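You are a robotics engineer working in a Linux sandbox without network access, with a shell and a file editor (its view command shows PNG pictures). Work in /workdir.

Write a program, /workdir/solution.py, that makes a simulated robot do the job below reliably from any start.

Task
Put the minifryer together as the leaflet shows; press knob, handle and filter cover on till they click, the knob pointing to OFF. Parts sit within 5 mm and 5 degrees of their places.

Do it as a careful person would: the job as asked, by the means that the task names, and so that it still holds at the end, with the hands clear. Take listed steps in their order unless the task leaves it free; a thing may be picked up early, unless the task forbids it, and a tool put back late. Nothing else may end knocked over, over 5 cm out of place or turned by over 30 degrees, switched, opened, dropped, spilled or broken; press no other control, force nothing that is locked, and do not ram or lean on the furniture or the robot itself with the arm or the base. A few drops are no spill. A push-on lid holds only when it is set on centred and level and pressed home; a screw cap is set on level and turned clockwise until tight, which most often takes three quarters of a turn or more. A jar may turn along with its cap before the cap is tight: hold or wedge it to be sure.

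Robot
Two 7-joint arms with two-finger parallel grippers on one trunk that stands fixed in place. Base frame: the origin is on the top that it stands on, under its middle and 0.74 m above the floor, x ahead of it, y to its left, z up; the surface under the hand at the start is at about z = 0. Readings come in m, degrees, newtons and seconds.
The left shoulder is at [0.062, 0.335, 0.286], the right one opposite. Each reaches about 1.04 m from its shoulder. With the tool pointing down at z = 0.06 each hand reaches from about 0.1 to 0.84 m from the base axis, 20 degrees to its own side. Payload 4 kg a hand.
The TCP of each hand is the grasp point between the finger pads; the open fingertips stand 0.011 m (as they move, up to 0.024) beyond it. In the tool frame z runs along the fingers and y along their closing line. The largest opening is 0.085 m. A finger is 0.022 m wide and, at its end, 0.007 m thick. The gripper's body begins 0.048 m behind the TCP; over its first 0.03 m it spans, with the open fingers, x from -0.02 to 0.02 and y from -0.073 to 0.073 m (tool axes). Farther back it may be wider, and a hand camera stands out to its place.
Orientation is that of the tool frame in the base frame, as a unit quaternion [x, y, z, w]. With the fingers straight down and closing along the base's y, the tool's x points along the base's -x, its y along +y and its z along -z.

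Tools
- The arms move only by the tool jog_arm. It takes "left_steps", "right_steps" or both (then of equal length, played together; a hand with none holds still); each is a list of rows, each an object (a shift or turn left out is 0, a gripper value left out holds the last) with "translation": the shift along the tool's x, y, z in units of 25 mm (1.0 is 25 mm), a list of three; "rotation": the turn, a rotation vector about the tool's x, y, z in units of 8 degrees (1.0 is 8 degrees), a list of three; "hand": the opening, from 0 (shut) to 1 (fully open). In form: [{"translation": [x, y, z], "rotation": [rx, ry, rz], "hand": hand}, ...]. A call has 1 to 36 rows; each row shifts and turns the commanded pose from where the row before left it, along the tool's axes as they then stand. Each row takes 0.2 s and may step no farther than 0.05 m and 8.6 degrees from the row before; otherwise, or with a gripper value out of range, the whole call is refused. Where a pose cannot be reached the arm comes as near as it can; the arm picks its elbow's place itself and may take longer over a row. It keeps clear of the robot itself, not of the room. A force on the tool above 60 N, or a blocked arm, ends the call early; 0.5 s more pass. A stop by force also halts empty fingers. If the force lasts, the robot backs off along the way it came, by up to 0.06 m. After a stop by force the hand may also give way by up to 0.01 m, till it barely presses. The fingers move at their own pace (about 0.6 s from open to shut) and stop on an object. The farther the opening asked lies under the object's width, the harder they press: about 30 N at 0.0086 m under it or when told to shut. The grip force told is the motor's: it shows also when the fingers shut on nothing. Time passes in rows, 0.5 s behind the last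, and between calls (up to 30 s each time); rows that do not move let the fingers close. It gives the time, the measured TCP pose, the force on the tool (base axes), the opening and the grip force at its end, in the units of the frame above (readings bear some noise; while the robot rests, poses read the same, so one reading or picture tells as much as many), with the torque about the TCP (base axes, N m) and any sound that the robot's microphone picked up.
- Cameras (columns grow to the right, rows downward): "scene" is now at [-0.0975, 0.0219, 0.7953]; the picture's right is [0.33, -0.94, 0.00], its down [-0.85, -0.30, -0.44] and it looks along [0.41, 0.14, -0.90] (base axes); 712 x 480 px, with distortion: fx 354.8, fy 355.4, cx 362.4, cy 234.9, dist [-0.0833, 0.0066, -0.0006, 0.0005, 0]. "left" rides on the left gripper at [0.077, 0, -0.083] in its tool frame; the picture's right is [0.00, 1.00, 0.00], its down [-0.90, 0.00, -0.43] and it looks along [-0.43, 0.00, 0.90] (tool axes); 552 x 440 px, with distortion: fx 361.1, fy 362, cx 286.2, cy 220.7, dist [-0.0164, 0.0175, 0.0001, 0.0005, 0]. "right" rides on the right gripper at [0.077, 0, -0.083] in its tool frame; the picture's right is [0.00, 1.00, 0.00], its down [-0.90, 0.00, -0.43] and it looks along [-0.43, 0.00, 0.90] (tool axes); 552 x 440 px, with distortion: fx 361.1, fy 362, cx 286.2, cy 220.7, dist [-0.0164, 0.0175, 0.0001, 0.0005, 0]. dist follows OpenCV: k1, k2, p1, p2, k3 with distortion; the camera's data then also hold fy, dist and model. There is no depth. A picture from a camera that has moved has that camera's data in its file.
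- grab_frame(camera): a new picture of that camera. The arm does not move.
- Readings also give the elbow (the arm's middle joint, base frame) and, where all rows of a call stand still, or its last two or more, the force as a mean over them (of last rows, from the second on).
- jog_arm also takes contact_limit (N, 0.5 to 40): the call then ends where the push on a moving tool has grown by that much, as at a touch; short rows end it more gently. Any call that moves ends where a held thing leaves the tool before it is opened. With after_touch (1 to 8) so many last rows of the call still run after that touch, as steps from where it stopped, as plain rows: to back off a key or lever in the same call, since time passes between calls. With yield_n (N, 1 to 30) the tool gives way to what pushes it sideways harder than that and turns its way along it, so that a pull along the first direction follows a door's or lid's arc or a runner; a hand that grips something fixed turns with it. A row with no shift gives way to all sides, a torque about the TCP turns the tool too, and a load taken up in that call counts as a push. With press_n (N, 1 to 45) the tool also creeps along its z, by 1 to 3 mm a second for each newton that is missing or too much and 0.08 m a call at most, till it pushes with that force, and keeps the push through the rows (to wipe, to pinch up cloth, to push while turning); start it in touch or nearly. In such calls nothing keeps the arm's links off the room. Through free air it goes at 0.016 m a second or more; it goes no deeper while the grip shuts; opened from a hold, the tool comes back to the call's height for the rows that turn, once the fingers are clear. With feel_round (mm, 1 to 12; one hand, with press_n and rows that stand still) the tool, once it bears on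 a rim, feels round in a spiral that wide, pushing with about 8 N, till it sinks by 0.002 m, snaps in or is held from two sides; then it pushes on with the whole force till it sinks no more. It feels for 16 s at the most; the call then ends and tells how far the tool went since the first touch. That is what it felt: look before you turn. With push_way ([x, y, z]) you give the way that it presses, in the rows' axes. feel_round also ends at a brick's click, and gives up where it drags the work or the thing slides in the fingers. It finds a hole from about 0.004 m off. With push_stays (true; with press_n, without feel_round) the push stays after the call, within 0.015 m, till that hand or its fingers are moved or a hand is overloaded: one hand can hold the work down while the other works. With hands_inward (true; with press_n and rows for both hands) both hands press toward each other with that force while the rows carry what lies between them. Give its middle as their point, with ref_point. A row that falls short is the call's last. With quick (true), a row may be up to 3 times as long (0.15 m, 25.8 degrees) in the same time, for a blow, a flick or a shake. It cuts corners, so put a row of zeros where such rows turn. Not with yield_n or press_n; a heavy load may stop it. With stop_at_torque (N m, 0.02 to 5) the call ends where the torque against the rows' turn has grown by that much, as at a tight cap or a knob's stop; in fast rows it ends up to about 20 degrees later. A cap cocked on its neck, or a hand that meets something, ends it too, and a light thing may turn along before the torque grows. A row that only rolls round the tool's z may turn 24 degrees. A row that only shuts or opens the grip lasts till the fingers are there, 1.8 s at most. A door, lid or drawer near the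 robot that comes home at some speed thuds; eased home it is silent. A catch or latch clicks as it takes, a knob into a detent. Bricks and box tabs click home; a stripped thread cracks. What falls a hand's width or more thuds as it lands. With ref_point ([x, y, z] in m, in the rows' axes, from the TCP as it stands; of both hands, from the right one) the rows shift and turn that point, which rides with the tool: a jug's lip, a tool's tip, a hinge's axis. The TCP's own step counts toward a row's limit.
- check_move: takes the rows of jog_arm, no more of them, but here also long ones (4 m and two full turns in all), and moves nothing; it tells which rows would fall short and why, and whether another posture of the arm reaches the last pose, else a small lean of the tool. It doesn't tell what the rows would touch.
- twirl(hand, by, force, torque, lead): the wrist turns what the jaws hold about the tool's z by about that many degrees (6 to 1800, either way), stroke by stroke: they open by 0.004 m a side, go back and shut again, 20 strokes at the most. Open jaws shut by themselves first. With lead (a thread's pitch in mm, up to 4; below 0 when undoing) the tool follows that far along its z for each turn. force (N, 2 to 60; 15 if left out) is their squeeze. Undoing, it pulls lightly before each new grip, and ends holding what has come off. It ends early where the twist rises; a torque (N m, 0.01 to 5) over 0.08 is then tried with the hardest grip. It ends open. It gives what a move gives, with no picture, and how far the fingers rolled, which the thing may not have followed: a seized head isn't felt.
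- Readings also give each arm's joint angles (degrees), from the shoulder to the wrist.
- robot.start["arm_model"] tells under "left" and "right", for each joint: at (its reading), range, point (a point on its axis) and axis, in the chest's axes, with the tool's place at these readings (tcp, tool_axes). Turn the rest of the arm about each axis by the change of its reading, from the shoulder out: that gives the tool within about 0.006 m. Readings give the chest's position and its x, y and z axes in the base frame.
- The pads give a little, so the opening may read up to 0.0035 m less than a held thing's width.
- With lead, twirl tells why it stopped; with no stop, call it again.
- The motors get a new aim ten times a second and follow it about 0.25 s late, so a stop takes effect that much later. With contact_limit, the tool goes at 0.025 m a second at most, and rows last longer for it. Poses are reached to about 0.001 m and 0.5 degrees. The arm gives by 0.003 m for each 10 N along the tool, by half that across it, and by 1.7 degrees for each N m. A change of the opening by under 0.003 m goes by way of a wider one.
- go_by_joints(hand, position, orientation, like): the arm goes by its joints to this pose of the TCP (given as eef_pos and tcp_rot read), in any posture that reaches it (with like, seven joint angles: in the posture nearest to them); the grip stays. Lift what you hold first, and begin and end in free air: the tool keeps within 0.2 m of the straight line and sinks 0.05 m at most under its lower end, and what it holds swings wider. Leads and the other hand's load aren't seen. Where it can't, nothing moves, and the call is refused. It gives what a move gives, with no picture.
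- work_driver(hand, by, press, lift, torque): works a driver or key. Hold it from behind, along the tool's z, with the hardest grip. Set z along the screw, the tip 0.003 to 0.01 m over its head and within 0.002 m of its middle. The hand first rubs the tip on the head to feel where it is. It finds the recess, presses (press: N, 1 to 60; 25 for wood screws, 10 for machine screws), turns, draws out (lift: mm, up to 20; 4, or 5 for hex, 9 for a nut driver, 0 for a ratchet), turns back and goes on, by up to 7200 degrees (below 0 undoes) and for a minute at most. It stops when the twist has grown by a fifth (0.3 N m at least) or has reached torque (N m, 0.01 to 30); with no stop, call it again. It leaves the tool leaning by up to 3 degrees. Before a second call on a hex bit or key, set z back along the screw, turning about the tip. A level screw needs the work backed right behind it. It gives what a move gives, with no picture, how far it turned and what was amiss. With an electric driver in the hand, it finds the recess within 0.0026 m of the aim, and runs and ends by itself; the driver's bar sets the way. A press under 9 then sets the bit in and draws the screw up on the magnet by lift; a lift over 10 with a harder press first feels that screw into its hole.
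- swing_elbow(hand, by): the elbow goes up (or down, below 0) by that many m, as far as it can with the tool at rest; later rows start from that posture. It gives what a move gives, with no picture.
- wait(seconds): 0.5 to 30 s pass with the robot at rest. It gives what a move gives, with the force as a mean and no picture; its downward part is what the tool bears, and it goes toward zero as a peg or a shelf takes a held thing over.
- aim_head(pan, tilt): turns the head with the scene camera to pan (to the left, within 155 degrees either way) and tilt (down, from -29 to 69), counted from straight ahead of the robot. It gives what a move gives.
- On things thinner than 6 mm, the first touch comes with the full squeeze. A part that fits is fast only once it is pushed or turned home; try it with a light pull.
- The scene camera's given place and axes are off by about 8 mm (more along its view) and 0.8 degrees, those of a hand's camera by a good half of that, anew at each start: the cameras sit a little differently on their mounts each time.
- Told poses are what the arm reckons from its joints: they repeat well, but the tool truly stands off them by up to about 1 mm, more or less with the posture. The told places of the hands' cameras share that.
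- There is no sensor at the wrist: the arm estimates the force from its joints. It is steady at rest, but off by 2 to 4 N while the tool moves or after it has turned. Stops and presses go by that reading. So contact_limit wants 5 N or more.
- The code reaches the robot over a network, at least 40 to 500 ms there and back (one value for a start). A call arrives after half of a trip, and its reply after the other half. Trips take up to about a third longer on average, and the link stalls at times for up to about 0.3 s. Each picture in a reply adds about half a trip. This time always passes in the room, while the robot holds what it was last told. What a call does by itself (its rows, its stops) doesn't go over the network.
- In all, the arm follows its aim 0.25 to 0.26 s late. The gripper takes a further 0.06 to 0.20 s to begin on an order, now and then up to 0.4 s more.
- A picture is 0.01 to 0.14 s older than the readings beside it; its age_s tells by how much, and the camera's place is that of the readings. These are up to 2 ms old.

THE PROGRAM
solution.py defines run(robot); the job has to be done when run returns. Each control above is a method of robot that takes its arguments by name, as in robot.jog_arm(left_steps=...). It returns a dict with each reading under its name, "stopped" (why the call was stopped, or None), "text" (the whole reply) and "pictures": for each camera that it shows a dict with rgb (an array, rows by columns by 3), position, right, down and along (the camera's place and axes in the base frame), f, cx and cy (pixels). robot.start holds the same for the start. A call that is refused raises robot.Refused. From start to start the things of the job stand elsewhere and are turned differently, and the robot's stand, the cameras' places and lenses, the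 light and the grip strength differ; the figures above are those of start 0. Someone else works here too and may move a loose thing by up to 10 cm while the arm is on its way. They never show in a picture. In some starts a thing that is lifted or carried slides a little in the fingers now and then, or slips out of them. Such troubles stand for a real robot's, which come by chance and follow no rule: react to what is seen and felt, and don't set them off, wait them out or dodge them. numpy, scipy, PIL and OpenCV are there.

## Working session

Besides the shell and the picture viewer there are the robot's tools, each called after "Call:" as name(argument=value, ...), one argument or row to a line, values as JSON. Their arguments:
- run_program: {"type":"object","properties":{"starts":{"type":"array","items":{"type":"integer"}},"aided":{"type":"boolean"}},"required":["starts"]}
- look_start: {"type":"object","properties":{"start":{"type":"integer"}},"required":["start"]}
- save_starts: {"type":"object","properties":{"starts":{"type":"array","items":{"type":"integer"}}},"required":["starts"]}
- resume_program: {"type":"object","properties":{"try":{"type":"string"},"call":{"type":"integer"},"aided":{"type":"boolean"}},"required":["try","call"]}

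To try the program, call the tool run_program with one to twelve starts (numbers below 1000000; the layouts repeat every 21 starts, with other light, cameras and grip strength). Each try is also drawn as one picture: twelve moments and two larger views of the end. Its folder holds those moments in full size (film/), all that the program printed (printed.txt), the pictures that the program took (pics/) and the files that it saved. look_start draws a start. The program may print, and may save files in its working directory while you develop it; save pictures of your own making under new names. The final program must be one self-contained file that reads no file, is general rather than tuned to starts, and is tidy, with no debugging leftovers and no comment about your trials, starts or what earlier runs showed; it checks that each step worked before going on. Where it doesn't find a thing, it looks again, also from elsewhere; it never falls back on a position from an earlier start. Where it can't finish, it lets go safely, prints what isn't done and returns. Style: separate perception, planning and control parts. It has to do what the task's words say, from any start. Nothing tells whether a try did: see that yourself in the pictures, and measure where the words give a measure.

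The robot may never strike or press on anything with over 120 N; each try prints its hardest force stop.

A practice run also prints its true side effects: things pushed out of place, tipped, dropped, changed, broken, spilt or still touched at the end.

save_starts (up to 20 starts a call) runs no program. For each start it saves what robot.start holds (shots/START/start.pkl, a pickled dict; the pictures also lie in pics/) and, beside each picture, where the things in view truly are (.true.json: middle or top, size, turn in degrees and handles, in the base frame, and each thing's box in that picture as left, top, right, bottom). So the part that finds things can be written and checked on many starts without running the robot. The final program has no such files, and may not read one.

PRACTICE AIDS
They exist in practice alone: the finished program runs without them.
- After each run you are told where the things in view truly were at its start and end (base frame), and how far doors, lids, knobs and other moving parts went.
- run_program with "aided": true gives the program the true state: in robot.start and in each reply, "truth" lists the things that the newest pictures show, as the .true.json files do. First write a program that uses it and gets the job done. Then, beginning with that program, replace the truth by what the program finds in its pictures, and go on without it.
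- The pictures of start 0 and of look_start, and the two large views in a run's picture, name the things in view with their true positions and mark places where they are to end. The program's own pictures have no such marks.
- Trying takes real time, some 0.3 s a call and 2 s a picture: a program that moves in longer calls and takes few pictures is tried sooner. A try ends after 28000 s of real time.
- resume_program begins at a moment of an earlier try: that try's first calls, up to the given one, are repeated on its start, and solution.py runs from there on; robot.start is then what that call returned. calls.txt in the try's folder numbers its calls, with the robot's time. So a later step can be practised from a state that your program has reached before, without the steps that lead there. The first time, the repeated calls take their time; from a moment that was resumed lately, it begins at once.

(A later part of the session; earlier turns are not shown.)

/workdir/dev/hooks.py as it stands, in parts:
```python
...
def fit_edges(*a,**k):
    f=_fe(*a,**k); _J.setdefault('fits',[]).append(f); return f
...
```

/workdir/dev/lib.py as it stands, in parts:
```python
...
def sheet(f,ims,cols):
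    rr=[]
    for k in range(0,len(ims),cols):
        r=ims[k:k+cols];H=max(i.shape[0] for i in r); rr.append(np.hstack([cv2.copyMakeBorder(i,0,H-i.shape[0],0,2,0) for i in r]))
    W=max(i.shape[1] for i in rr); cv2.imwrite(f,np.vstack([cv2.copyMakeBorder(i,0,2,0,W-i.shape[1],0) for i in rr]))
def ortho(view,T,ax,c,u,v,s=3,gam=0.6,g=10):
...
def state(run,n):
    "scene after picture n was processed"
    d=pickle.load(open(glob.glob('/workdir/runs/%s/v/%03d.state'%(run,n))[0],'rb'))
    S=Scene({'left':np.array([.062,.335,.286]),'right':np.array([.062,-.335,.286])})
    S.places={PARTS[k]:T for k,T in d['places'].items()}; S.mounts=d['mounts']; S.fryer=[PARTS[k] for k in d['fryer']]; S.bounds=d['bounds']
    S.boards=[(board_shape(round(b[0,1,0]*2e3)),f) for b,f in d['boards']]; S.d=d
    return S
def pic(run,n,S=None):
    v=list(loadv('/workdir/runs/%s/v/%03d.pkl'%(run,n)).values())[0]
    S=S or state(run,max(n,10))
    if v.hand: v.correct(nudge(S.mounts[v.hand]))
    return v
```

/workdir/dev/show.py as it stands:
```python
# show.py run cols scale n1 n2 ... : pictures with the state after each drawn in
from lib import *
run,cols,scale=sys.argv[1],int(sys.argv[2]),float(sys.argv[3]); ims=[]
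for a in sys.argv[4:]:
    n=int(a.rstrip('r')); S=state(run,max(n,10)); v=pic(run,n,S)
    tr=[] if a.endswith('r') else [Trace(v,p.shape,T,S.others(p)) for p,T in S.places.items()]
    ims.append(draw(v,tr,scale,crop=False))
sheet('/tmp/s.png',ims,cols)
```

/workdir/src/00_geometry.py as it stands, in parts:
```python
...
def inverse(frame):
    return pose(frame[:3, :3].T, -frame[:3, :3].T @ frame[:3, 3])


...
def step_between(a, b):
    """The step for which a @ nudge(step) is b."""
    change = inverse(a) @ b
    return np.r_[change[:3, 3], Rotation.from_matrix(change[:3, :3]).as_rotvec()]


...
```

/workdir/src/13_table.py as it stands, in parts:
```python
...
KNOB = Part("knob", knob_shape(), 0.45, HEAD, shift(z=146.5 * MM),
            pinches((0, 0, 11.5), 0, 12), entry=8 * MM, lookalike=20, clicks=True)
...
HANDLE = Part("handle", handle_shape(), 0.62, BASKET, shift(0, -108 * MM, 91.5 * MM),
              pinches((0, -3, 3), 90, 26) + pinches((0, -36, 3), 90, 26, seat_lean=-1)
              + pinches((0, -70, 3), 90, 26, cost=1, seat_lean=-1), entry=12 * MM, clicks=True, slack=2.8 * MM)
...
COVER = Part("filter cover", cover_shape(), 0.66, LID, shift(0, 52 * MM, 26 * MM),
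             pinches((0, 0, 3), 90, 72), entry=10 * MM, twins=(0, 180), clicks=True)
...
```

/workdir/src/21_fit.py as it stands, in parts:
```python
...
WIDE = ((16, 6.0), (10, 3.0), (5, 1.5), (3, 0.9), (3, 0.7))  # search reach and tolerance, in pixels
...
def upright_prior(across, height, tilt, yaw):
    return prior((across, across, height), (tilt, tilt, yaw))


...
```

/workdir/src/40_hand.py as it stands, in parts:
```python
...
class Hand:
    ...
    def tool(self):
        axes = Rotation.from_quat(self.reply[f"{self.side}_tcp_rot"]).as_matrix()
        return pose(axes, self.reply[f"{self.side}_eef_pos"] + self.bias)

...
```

Call:
run_program(
  starts=[86,89],
  aided=true,
)

```text
start 86: the program ran to its end; ended at 631 s after 277 calls; force stops 0; side effects: none; picture: runs/022_start86/film.png
truly, at the start (base frame, m): minifryer housing middle [0.382, 0.205, 0.062], turned -87.0 degrees; oil pan middle [0.206, 0.584, 0.058], turned 67.0 degrees; control head middle [0.52, -0.298, 0.082], turned 9.0 degrees; small fry basket middle [0.435, 0.539, 0.06], turned 8.0 degrees; minifryer lid middle [0.374, -0.042, 0.034], turned 158.0 degrees; grease filter middle [0.115, 0.014, 0.005], turned -90.0 degrees; heat knob middle [0.267, -0.221, 0.019], turned -120.0 degrees; basket handle middle [0.16, 0.262, 0.009], turned -42.0 degrees; filter cover middle [0.187, -0.087, 0.013], turned 32.0 degrees; minifryer leaflet middle [0.65, 0.36, 0.133], turned -90.0 degrees; blue prep board middle [0.365, -0.071, 0.004], turned -90.0 degrees
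truly, at the end (base frame, m): minifryer housing middle [0.382, 0.205, 0.062], turned -87.0 degrees; oil pan middle [0.377, 0.205, 0.071], turned 93.0 degrees; control head middle [0.52, -0.298, 0.082], turned 9.0 degrees; small fry basket middle [0.444, 0.51, 0.04], turned -65.0 degrees; minifryer lid middle [0.374, -0.042, 0.034], turned 158.0 degrees; grease filter middle [0.324, -0.286, 0.019], turned 180.0 degrees; heat knob middle [0.447, 0.105, 0.016], turned -118.0 degrees; basket handle middle [0.235, 0.266, 0.009], turned 48.0 degrees; filter cover middle [0.14, -0.067, 0.007], turned 41.0 degrees; blue prep board middle [0.365, -0.071, 0.004], turned -90.0 degrees

start 89: the program ran to its end; ended at 912 s after 369 calls; force stops 0; side effects: none; picture: runs/022_start89/film.png
truly, at the start (base frame, m): minifryer housing middle [0.311, 0.213, 0.062], turned -94.0 degrees; oil pan middle [0.203, 0.561, 0.058], turned 78.0 degrees; control head middle [0.497, -0.24, 0.085], turned -32.0 degrees; small fry basket middle [0.454, 0.575, 0.06], turned 50.0 degrees; minifryer lid middle [0.435, -0.001, 0.034], turned -90.0 degrees; grease filter middle [0.215, 0.03, 0.013], turned 34.0 degrees; heat knob middle [0.169, -0.3, 0.011], turned 152.0 degrees; basket handle middle [0.187, 0.419, 0.016], turned 108.0 degrees; filter cover middle [0.163, -0.182, 0.011], turned 161.0 degrees; minifryer leaflet middle [0.645, 0.234, 0.133], turned -90.0 degrees; blue prep board middle [0.365, -0.071, 0.004], turned -90.0 degrees
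truly, at the end (base frame, m): minifryer housing middle [0.311, 0.213, 0.062], turned -94.0 degrees; oil pan middle [0.307, 0.211, 0.071], turned -94.0 degrees; control head middle [0.507, -0.26, 0.083], turned -44.0 degrees; small fry basket middle [0.572, 0.505, 0.057], turned 41.0 degrees; minifryer lid middle [0.412, -0.337, 0.038], turned 157.0 degrees; grease filter middle [0.215, 0.03, 0.013], turned 33.0 degrees; heat knob middle [0.352, -0.222, 0.019], turned 45.0 degrees; basket handle middle [0.31, -0.33, 0.013], turned 140.0 degrees; filter cover middle [0.198, -0.247, 0.011], turned -39.0 degrees; blue prep board middle [0.365, -0.071, 0.004], turned -90.0 degrees
Trying again: the pan would not go home
```

```bash
cd /workdir; for s in 86 89; do sed -n '10,/PLAN knob/p' runs/022_start$s/log.txt | grep -E "held|DONE|CENTRE|PLAN|SETB|STOP" | cut -c1-135|head -24; grep -E " X |SETB|Error" runs/022_start$s/log.txt | cut -c8-150 | tr '\n' ';'; echo; done
```

```text
  88.9 PLAN pan left grip 7 lean 23 cost 4.7 seat
 149.8   v14 held pan 0.77/0.4 0.76/0.4 (-0.3 -1.7 -0.8 | -0.7 0.6 -0.4) w 10.8 err(-1.6 -0.3 -0.1 yaw -0.2 tilt 2.1/2)
 156.7   v15 held pan 0.74/0.4 0.73/0.4 (0.0 -0.2 -0.2 | -0.1 0.1 0.0) w 10.8 err(-1.7 -0.3 -0.2 yaw -0.1 tilt 0.0/1)
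 159.8   v16 held pan 0.69/0.4 0.68/0.4 (0.1 -0.1 -0.1 | -0.0 -0.0 -0.0) w 10.8 err(-1.7 -0.9 -1.1 yaw -0.6 tilt 0.0/1)
 162.8   v17 held pan 0.68/0.4 0.68/0.4 (0.0 -0.1 -0.0 | -0.0 -0.0 -0.0) w 10.8 err(-0.9 -0.6 -0.2 yaw -0.7 tilt 0.0/1)
 165.4   v18 held pan 0.68/0.4 0.68/0.4 (-0.0 -0.1 -0.1 | -0.0 0.0 0.0) w 10.8 err(-1.6 -1.0 -0.5 yaw -0.7 tilt 0.0/1)
 192.6 DONE pan (-2.2 -5.2 2.6 | -0.9 0.0 -0.1) TRUE(-2 -4 3 yaw -0 tilt 2)
 192.6 CENTRE pan
 229.2 DONE pan (-1.3 2.6 -0.4 | 0.0 -0.0 -0.1) TRUE(-1 4 -0 yaw -0 tilt 0)
 229.2 CENTRE pan
 265.3 DONE pan (-0.1 -0.9 -0.7 | 0.1 -0.0 -0.3) TRUE(-0 -0 -0 yaw -0 tilt 0)
 265.3 PLAN knob left grip 5 lean 0 cost 0.1 seat
SETBACK the left arm refused: it found no way there; nothing moved;SETBACK the left arm was stopped: stopped (left hand): the held thing left the tool; the commanded pose is now the measured one;SETBACK the right arm fell short of its goal;SETBACK the right arm fell short of its goal;SETBACK the left arm was stopped: stopped in row 27 (left hand): the held thing left the tool; the commanded pose is now the measured one;X own filter 42;X other filter 43;X near [0.0004 0.0001 0.0371] ;SETBACK the left arm refused: it found no way there; nothing moved;SETBACK the left arm refused: it found no way there; nothing moved;SETBACK the left arm refused: it found no way there; nothing moved;SETBACK the left arm refused: it found no way there; nothing moved;SETBACK the left arm finds no way;SETBACK the left arm fell short of its goal;SETBACK no hand can bring the control head to its place;SETBACK no hand can bring the lid to its place;X tour 49;X [('pan', 0), ('control head', 3), ('knob', 157), ('basket', 166), ('handle', 0), ('lid', 0), ('filter', 90), ('filter cover', 0)];
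  95.3 PLAN pan left grip 1 lean 23 cost 6.3 seat
 159.6   v14 held pan 0.74/0.4 0.76/0.4 (-0.7 0.5 0.4 | 0.2 0.1 0.0) w 10.9 err(-1.3 -0.1 -1.2 yaw -0.1 tilt 1.6/1)
 166.4   v15 held pan 0.64/0.4 0.64/0.4 (0.3 0.1 -0.2 | 0.0 -0.1 -0.2) w 10.9 err(-0.5 -0.4 -0.2 yaw -0.1 tilt 0.0/1)
 170.5   v16 held pan 0.64/0.4 0.64/0.4 (0.3 0.4 -0.2 | 0.2 -0.2 0.0) w 10.9 err(-1.0 -0.4 -1.5 yaw -0.8 tilt 0.0/0)
 174.2   v17 held pan 0.63/0.4 0.64/0.4 (0.1 0.1 -0.0 | 0.0 -0.0 -0.0) w 10.9 err(-1.3 -0.6 -0.6 yaw 0.2 tilt 0.0/0)
 177.5   v18 held pan 0.65/0.4 0.64/0.4 (-0.1 -0.1 0.1 | -0.1 0.1 -0.0) w 10.9 err(-1.1 -0.7 -1.0 yaw 0.2 tilt 0.0/1)
 181.3     #62 l jog_arm {'contact_limit': 8} z 213.7 w 10.9 F [0.3, -1.1, 0.0] G 44.6  STOP stopped in row 5 (left hand): the force on
 184.3   v19 held pan 0.65/0.4 0.65/0.4 (-0.1 0.1 0.1 | 0.1 0.0 0.0) w 10.9 err(-1.2 -0.3 -0.6 yaw 0.2 tilt 0.0/0)
 187.6   v20 held pan 0.66/0.4 0.65/0.4 (0.0 0.0 -0.0 | 0.0 -0.0 -0.0) w 10.9 err(-1.2 -0.3 -0.6 yaw 0.2 tilt 0.0/0)
 191.1   v21 held pan 0.64/0.4 0.64/0.4 (0.1 0.2 -0.1 | 0.0 -0.0 -0.0) w 10.9 err(-1.4 -0.0 -1.3 yaw -0.1 tilt 0.0/0)
 194.9     #73 l jog_arm {'contact_limit': 8} z 213.3 w 10.9 F [-0.6, -0.4, -2.3] G 44.6  STOP stopped in row 5 (left hand): the force 
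 215.3   v22 held pan 0.52/0.4 0.64/0.4 (-2.1 -9.4 3.2 | -3.7 1.5 1.0) w 10.9 err(2.0 -1.1 0.9 yaw 0.2 tilt 4.8/4)
 219.0   v23 held pan 0.61/0.4 0.68/0.4 (1.9 4.8 -1.9 | 1.5 -1.2 -0.2) w 10.9 err(-1.8 -0.5 -0.9 yaw 0.2 tilt 1.2/1)
 222.4   v24 held pan 0.66/0.4 0.66/0.4 (0.1 0.2 -0.0 | 0.0 -0.0 -0.1) w 10.9 err(-1.5 -0.9 -1.0 yaw 0.1 tilt 0.0/0)
 226.0     #85 l jog_arm {'contact_limit': 8} z 213.1 w 10.9 F [-1.0, 1.0, -3.8] G 44.7  STOP stopped in row 5 (left hand): the force o
 237.7     #86 l jog_arm {'press_n': 10, 'feel_round': 4} z 145.4 w 10.9 F [-0.8, 0.1, -2.7] G 44.8  STOP stopped in row 8 (left hand):
 240.5 SETBACK the pan would not go home
 252.3     #91 l jog_arm {'contact_limit': 8} z 103.6 w 10.9 F [-2.1, 0.2, -3.3] G 45.0  STOP stopped in row 13 (left hand): the force 
 268.5 PLAN pan left grip 5 lean 23 cost 6.6 seat
 300.5   v30 held pan 0.70/0.3 0.68/0.3 (1.2 1.3 -1.2 | 0.4 -0.8 -0.5) w 10.9 err(0.1 0.9 -3.6 yaw -0.5 tilt 2.1/1)
 310.1   v31 held pan 0.68/0.3 0.69/0.3 (-1.2 -0.8 0.8 | -0.4 0.7 0.3) w 10.9 err(0.2 -1.2 -2.1 yaw 0.0 tilt 0.7/1)
 314.2   v32 held pan 0.71/0.3 0.72/0.3 (0.0 0.3 -0.3 | 0.2 -0.1 -0.0) w 10.9 err(0.6 -1.4 -1.5 yaw -0.9 tilt 0.0/0)
 317.9   v33 held pan 0.69/0.3 0.69/0.3 (-0.3 -0.2 0.0 | -0.1 0.1 0.1) w 10.9 err(0.6 -0.8 -2.3 yaw -0.8 tilt 0.0/0)
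 350.0 DONE pan (1.8 -1.3 -1.1 | -0.1 0.1 -0.3) TRUE(2 -0 -0 yaw 0 tilt 0)
SETBACK the pan would not go home;X own knob 44;X other knob 45;X near [ 0.0012 -0.0002  0.0376] ;X own handle 51;X other handle 52;X near [-0.0004 -0.0005  0.0556] ;X own filter cover 58;X other filter cover 59;X near [0.0005 0.0013 0.039 ] ;SETBACK the right arm was stopped: stopped in row 18 (right hand): the held thing left the tool; the commanded pose is now the measured one;SETBACK the left arm refused: it found no way there; nothing moved;SETBACK the left arm refused: it found no way there; nothing moved;SETBACK the left arm refused: it found no way there; nothing moved;SETBACK the left arm refused: it found no way there; nothing moved;SETBACK the left arm finds no way;SETBACK there is no way to carry the basket as it lies in the fingers;SETBACK no hand can bring the control head to its place;SETBACK the right arm refused: it found no way there; nothing moved;SETBACK the right arm refused: it found no way there; nothing moved;SETBACK the right arm refused: it found no way there; nothing moved;SETBACK the right arm refused: it found no way there; nothing moved;SETBACK the right arm finds no way;SETBACK the right arm fell short of its goal;X tour 72;X [('pan', 0), ('control head', 7), ('knob', 0), ('basket', 4), ('handle', 90), ('lid', 7), ('filter', 0), ('filter cover', 9)];
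```

```bash
cd /workdir; grep -E "track_fryer|locate housing" runs/022_start89/log.txt | cut -c8-135| sed -n '1,5p;9,10p;14,17p'; grep -E "track_fryer|locate housing" runs/022_start86/log.txt | cut -c8-135| head -6;  sed -n '/PLAN knob/,/PLAN filter left/p' runs/022_start86/log.txt | grep -v "'hand'\|track " | cut -c1-140 | head -22;  sed -n '/PLAN filter [lr]/,/PLAN basket/p' runs/022_start89/log.txt | cut -c1-140 | tail -7
```

```text
  v10 locate housing True 0.76/4.3 0.76/4.3 0.76/4.3  err(0.5 -0.5 0.9 yaw 0.0 tilt 0.1/0)
  v15 track_fryer housing True 0.61/0.3 0.61/0.2 0.53/0.3 (-4.5 -6.5 -0.0 | -0.0 -0.1 2.0) err(-5.5 4.7 0.6 yaw 2.1 tilt 0.0/0)
  v16 track_fryer housing True 0.56/0.3 0.54/0.3 0.61/0.2 (-0.6 0.2 -0.0 | -0.0 -0.0 1.0) err(-5.3 5.4 0.6 yaw 3.1 tilt 0.0/0)
  v17 track_fryer housing True 0.55/0.3 0.56/0.3 (-1.2 -0.0 -0.0 | 0.0 -0.0 0.9) err(-5.3 6.7 0.6 yaw 4.1 tilt 0.0/0)
  v18 track_fryer housing True 0.50/0.3 0.49/0.3 0.40/0.3 (0.3 0.1 -0.0 | -0.0 -0.0 0.0) err(-5.2 6.4 0.6 yaw 4.1 tilt 0.1/0)
  v22 track_fryer housing True 0.56/0.3 0.50/0.3 0.40/0.3 (2.7 2.1 -0.0 | -0.0 -0.0 -2.2) err(-3.3 4.0 0.6 yaw 2.2 tilt 0.2/0)
  v23 track_fryer housing True 0.47/0.1 0.44/0.1 0.77/0.1 (-0.5 0.2 -0.0 | 0.0 -0.0 0.7) err(-3.0 4.5 0.6 yaw 2.9 tilt 0.3/0)
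  v32 track_fryer housing True 0.70/0.4 0.70/0.4 (-0.7 0.0 0.1 | -0.0 -0.1 -0.1) err(-0.7 -1.2 0.5 yaw -0.0 tilt 0.2/0)
  v33 track_fryer housing True 0.68/0.3 0.69/0.3 (-0.0 0.1 0.1 | -0.0 -0.0 -0.0) err(-0.6 -1.1 0.6 yaw -0.0 tilt 0.2/0)
  v36 track_fryer housing True 0.67/0.9 0.67/0.9 (0.4 1.3 0.1 | -0.1 -0.2 0.2) err(0.8 -1.3 0.7 yaw 0.2 tilt 0.5/0)
  v36 track_fryer housing True 0.66/0.8 0.66/0.8 (0.1 -0.1 -0.0 | -0.0 -0.1 -0.0) err(0.7 -1.3 0.6 yaw 0.2 tilt 0.6/0)
  v10 locate housing True 0.75/4.1 0.75/4.1 0.75/4.1  err(0.7 0.2 0.2 yaw -0.1 tilt 0.5/0)
  v15 track_fryer housing True 0.60/0.3 0.62/0.3 (0.0 -0.6 0.1 | 0.0 0.0 -0.4) err(-0.0 -0.1 0.9 yaw -0.5 tilt 0.5/0)
  v16 track_fryer housing True 0.62/0.3 0.63/0.3 (0.2 -0.4 0.0 | 0.0 0.1 -0.2) err(-0.4 -0.4 0.9 yaw -0.7 tilt 0.6/0)
  v17 track_fryer housing True 0.62/0.3 0.69/0.3 (0.1 -6.5 0.1 | -0.0 0.1 0.1) err(-6.8 -0.8 0.9 yaw -0.5 tilt 0.6/0)
  v18 track_fryer housing True 0.70/0.3 0.69/0.3 (0.3 -0.8 0.1 | 0.0 0.0 -0.0) err(-7.6 -1.2 1.0 yaw -0.5 tilt 0.7/0)
  v21 track_fryer housing True 0.58/0.9 0.72/1.0 (-0.1 8.3 -0.0 | -0.0 -0.3 0.5) err(0.7 -0.4 1.0 yaw -0.0 tilt 0.4/0)
 265.3 PLAN knob left grip 5 lean 0 cost 0.1 seat
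 288.5     #132 l jog_arm {'contact_limit': 8} z 43.9 w 24.4 F [0.7, 0.3, 0.2] G 0.1  
 296.8   v31 held knob 0.68/0.8 0.72/0.8 (-1.4 0.4 -0.5 | 0.4 0.6 -0.7) w 12.0 err(1.2 0.9 2.4 yaw -1.1 tilt 0.5/0)
 298.4 SETBACK the left arm refused: it found no way there; nothing moved
 300.9     #140 l go_by_joints {} z 395.6 w 0.0 F [2.1, 9.0, 2.1] G 23.4 HEARD thud STOP stopped (left hand): the held thing left the tool; 
 300.9 SETBACK the left arm was stopped: stopped (left hand): the held thing left the tool; the commanded pose is now the measured one
 306.3 PLAN handle right grip 47 lean 20 cost 12.4 RELAY
 340.8     #154 r jog_arm {'contact_limit': 8} z 29.6 w 38.4 F [-0.7, -0.7, 1.1] G 0.1  
 349.1 SETBACK the right arm fell short of its goal
 350.0 SETBACK the right arm fell short of its goal
 356.8 PLAN filter cover left grip 16 lean 0 cost 0.9 seat
 383.1     #174 l jog_arm {'contact_limit': 8} z 25.7 w 85.0 F [-2.7, -1.3, -0.6] G 0.1  
 392.4     #178 l jog_arm {} z 271.8 w 0.0 F [0.3, 0.8, 0.2] G 23.5 HEARD thud STOP stopped in row 27 (left hand): the held thing left the t
 392.4 SETBACK the left arm was stopped: stopped in row 27 (left hand): the held thing left the tool; the commanded pose is now the measured
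 398.3 PLAN filter left grip 4 lean 10 cost 2.8 seat
 666.9   v63 track filter True 0.93/1.0 (0.0 0.3 -0.1 | 0.0 0.1 -0.1) err(-0.5 -1.0 -0.6 yaw -0.7 tilt 0.3/0)
 669.3     #271 r jog_arm {'hand': 0} z 30.1 w 57.3 F [-0.2, 0.9, -0.2] G 44.5  
 674.1     #272 r jog_arm {} z 206.8 w 0.0 F [0.3, 0.4, -1.8] G 32.4 HEARD thud STOP stopped in row 18 (right hand): the held thing left the
 674.1 SETBACK the right arm was stopped: stopped in row 18 (right hand): the held thing left the tool; the commanded pose is now the measur
 676.2     #273 r jog_arm {'hand': 69} z 206.7 w 69.1 F [0.4, 0.3, -1.9] G 0.0  
 679.3     #275 r jog_arm {'hand': 85} z 214.7 w 85.0 F [-0.1, 0.0, -2.8] G 0.1  
 680.7 PLAN basket left grip 15 lean 10 cost 0.5 seat
```

```bash
cd /workdir/dev; python show.py 022_start89 4 .72 16 44r 45r 46r 51r 52r 58r 59r
```

```text
(no output)
```

View /tmp/s.png

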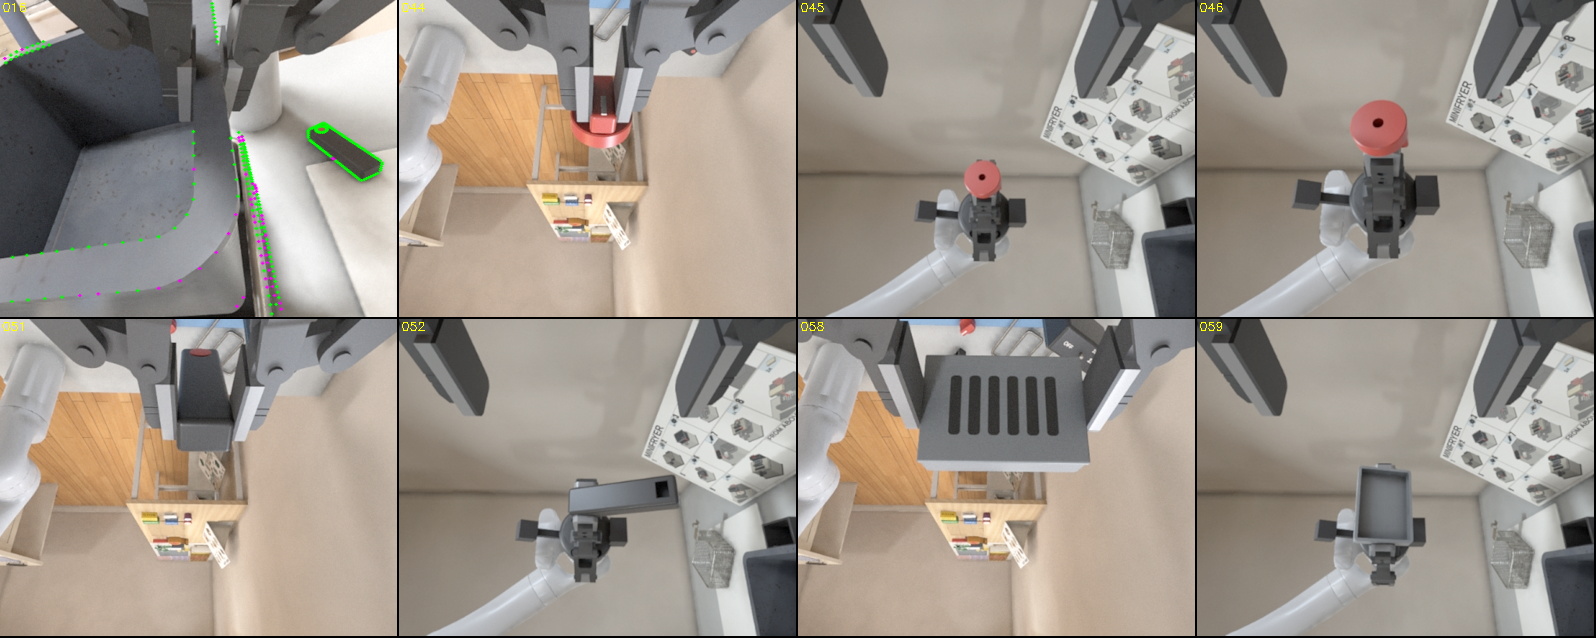

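```bash
cd /workdir; head -3 runs/021_start72/log.txt | cut -c1-100; head -4 runs/021_start72/calls.txt; grep -c "refused" runs/021_start*/log.txt | cut -c15- | tr '\n' ' '; echo; grep -B4 -m3 "fell short" runs/021_start74/log.txt | cut -c1-130 | grep -v held; grep PLAN runs/021_start74/log.txt | cut -c1-70 | sed -n '6,7p;11p'; cd dev; python - <<'E' 2>&1 | tail
from lib import *
R='022_start89'; ims=[]
for n,p,u,v in ((46,KNOB,(-22,22),(-22,22)),(53,HANDLE,(-22,22),(-22,22)),(60,COVER,(-42,42),(-32,32))):
    S=state(R,n); V=pic(R,n,S); a=pic(R,n-2,S); b=pic(R,n-3,S)
    T=a.tool@inverse(b.tool)@S.places[p]
    f=fit_edges(p.shape,T,[V],upright_prior(3,3,2,2),[],WIDE); print(p.name,f.score,step_between(T,f.frame)[:3].round(4))
    ims.append(ortho(V,f.frame,2,0,u,v,s=8 if p is not COVER else 5.5,g=5))
sheet('/tmp/s.png',ims,3)
E
```

```text
   0.0 SETBACK the right arm refused: it found no way there; nothing moved
 109.0   v10 locate lid True 0.92/5.7 0.92/5.7 0.92/5.7  err(-0.3 0.1 -1.4 yaw -0.2 tilt 0.3/0)
 109.0   v10 locate housing True 0.72/4.0 0.72/4.0 0.72/4.0  err(-0.4 -0.1 0.3 yaw -0.2 tilt 0.8/0)
1 16.8 s go_by_joints
2 26.5 s go_by_joints
3 31.1 s go_by_joints
4 32.3 s wait
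70/log.txt:0 71/log.txt:0 72/log.txt:1 74/log.txt:0 75/log.txt:0 76/log.txt:0 77/log.txt:0 78/log.txt:0 79/log.txt:0 80/log.txt:0 81/log.txt:0 82/log.txt:0 
1001.8   v99 track_fryer housing True 0.53/0.0 (0.0 0.0 0.0 | 0.0 0.0 0.0) err(-0.5 0.5 1.5 yaw -0.1 tilt 1.9/0)
1005.5   v100 track_fryer housing True 0.49/0.0 (0.0 0.0 0.0 | 0.0 0.0 0.0) err(-0.5 0.5 1.5 yaw -0.1 tilt 1.9/0)
1011.0     #450 r jog_arm {'contact_limit': 8} z 159.6 w 8.2 F [1.8, -0.6, -3.5] G 32.7  
1013.8 SETBACK the right arm fell short of its goal
--
1101.5   v109 track_fryer housing True 0.71/0.1 0.43/0.2 0.54/0.1 (3.5 -0.5 0.0 | -0.0 0.0 -0.2) err(-0.7 -0.7 0.8 yaw -0.3 tilt 1
1104.9   v110 track_fryer housing True 0.57/0.1 0.53/0.1 (-0.5 0.0 -0.0 | -0.0 0.0 0.0) err(-0.6 -0.3 0.9 yaw -0.2 tilt 1.8/0)
1110.1     #498 l jog_arm {'contact_limit': 8} z 151.2 w 8.2 F [1.2, 1.3, -1.2] G 32.9  
1112.8 SETBACK the left arm fell short of its goal
--
1652.0   v168 track_fryer housing True 0.37/0.0 (0.0 0.0 0.0 | 0.0 0.0 0.0) err(-0.0 0.3 0.8 yaw -0.7 tilt 1.9/0)
1655.8   v169 track_fryer housing True 0.39/0.0 (0.0 0.0 0.0 | 0.0 0.0 0.0) err(-0.0 0.3 0.8 yaw -0.7 tilt 1.9/0)
1661.0     #772 r jog_arm {'contact_limit': 8} z 158.5 w 8.6 F [0.2, 1.2, -2.8] G 32.8  
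1663.6 SETBACK the right arm fell short of its goal
 937.6 PLAN pan right grip 0 lean 8 cost 0.7 seat
1044.3 PLAN pan left grip 18 lean 8 cost 1.1 seat
1575.9 PLAN pan right grip 1 lean 0 cost 2.3 seat
Traceback (most recent call last):
  File "<stdin>", line 5, in <module>
KeyError: <lib.Part object at 0x7f56e990cc30>
```

View /tmp/s.png

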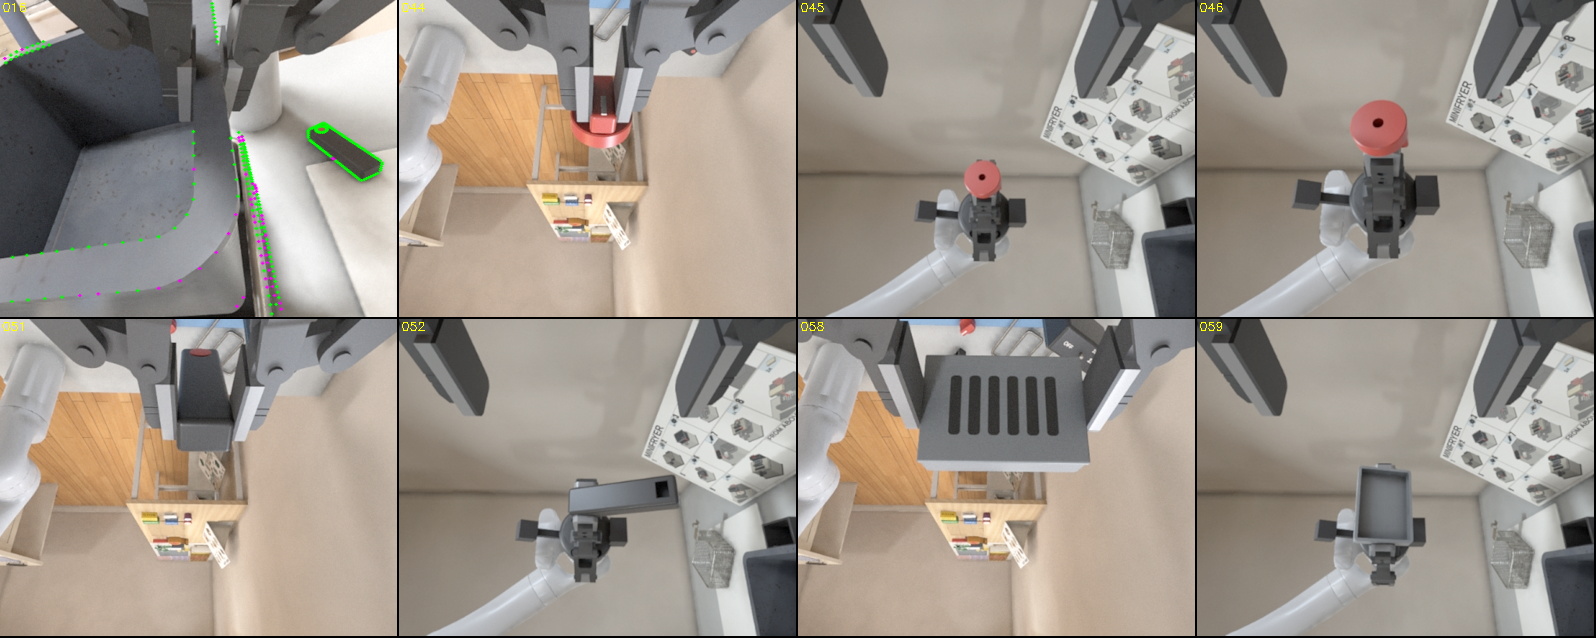

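```bash
cd /workdir/dev; python - <<'E' 2>&1 | tail
from lib import *
R='022_start89'; ims=[]
for n,p,u,v in ((46,KNOB,(-20,20),(-20,20)),(53,HANDLE,(-20,20),(-20,20)),(60,COVER,(-40,40),(-30,30))):
    S=state(R,n-1); V=pic(R,n,S); a=pic(R,n-2,S); b=pic(R,n-3,S)
    T=a.tool@inverse(b.tool)@S.places[p]
    f=fit_edges(p.shape,T,[V],upright_prior(3,3,2,2),[],WIDE); print(p.name,f.score,step_between(T,f.frame)[:3].round(4))
    ims.append(ortho(V,f.frame,2,0,u,v,s=7 if p is not COVER else 5,g=5))
sheet('/tmp/s.png',ims,3)
E
```

```text
knob 0.7058223585187552 [-0.0008 -0.0001 -0.0005]
handle 0.7724080989791557 [-0.0003 -0.0019 -0.0009]
filter cover 0.8575077732987308 [0.002  0.0018 0.0064]
```

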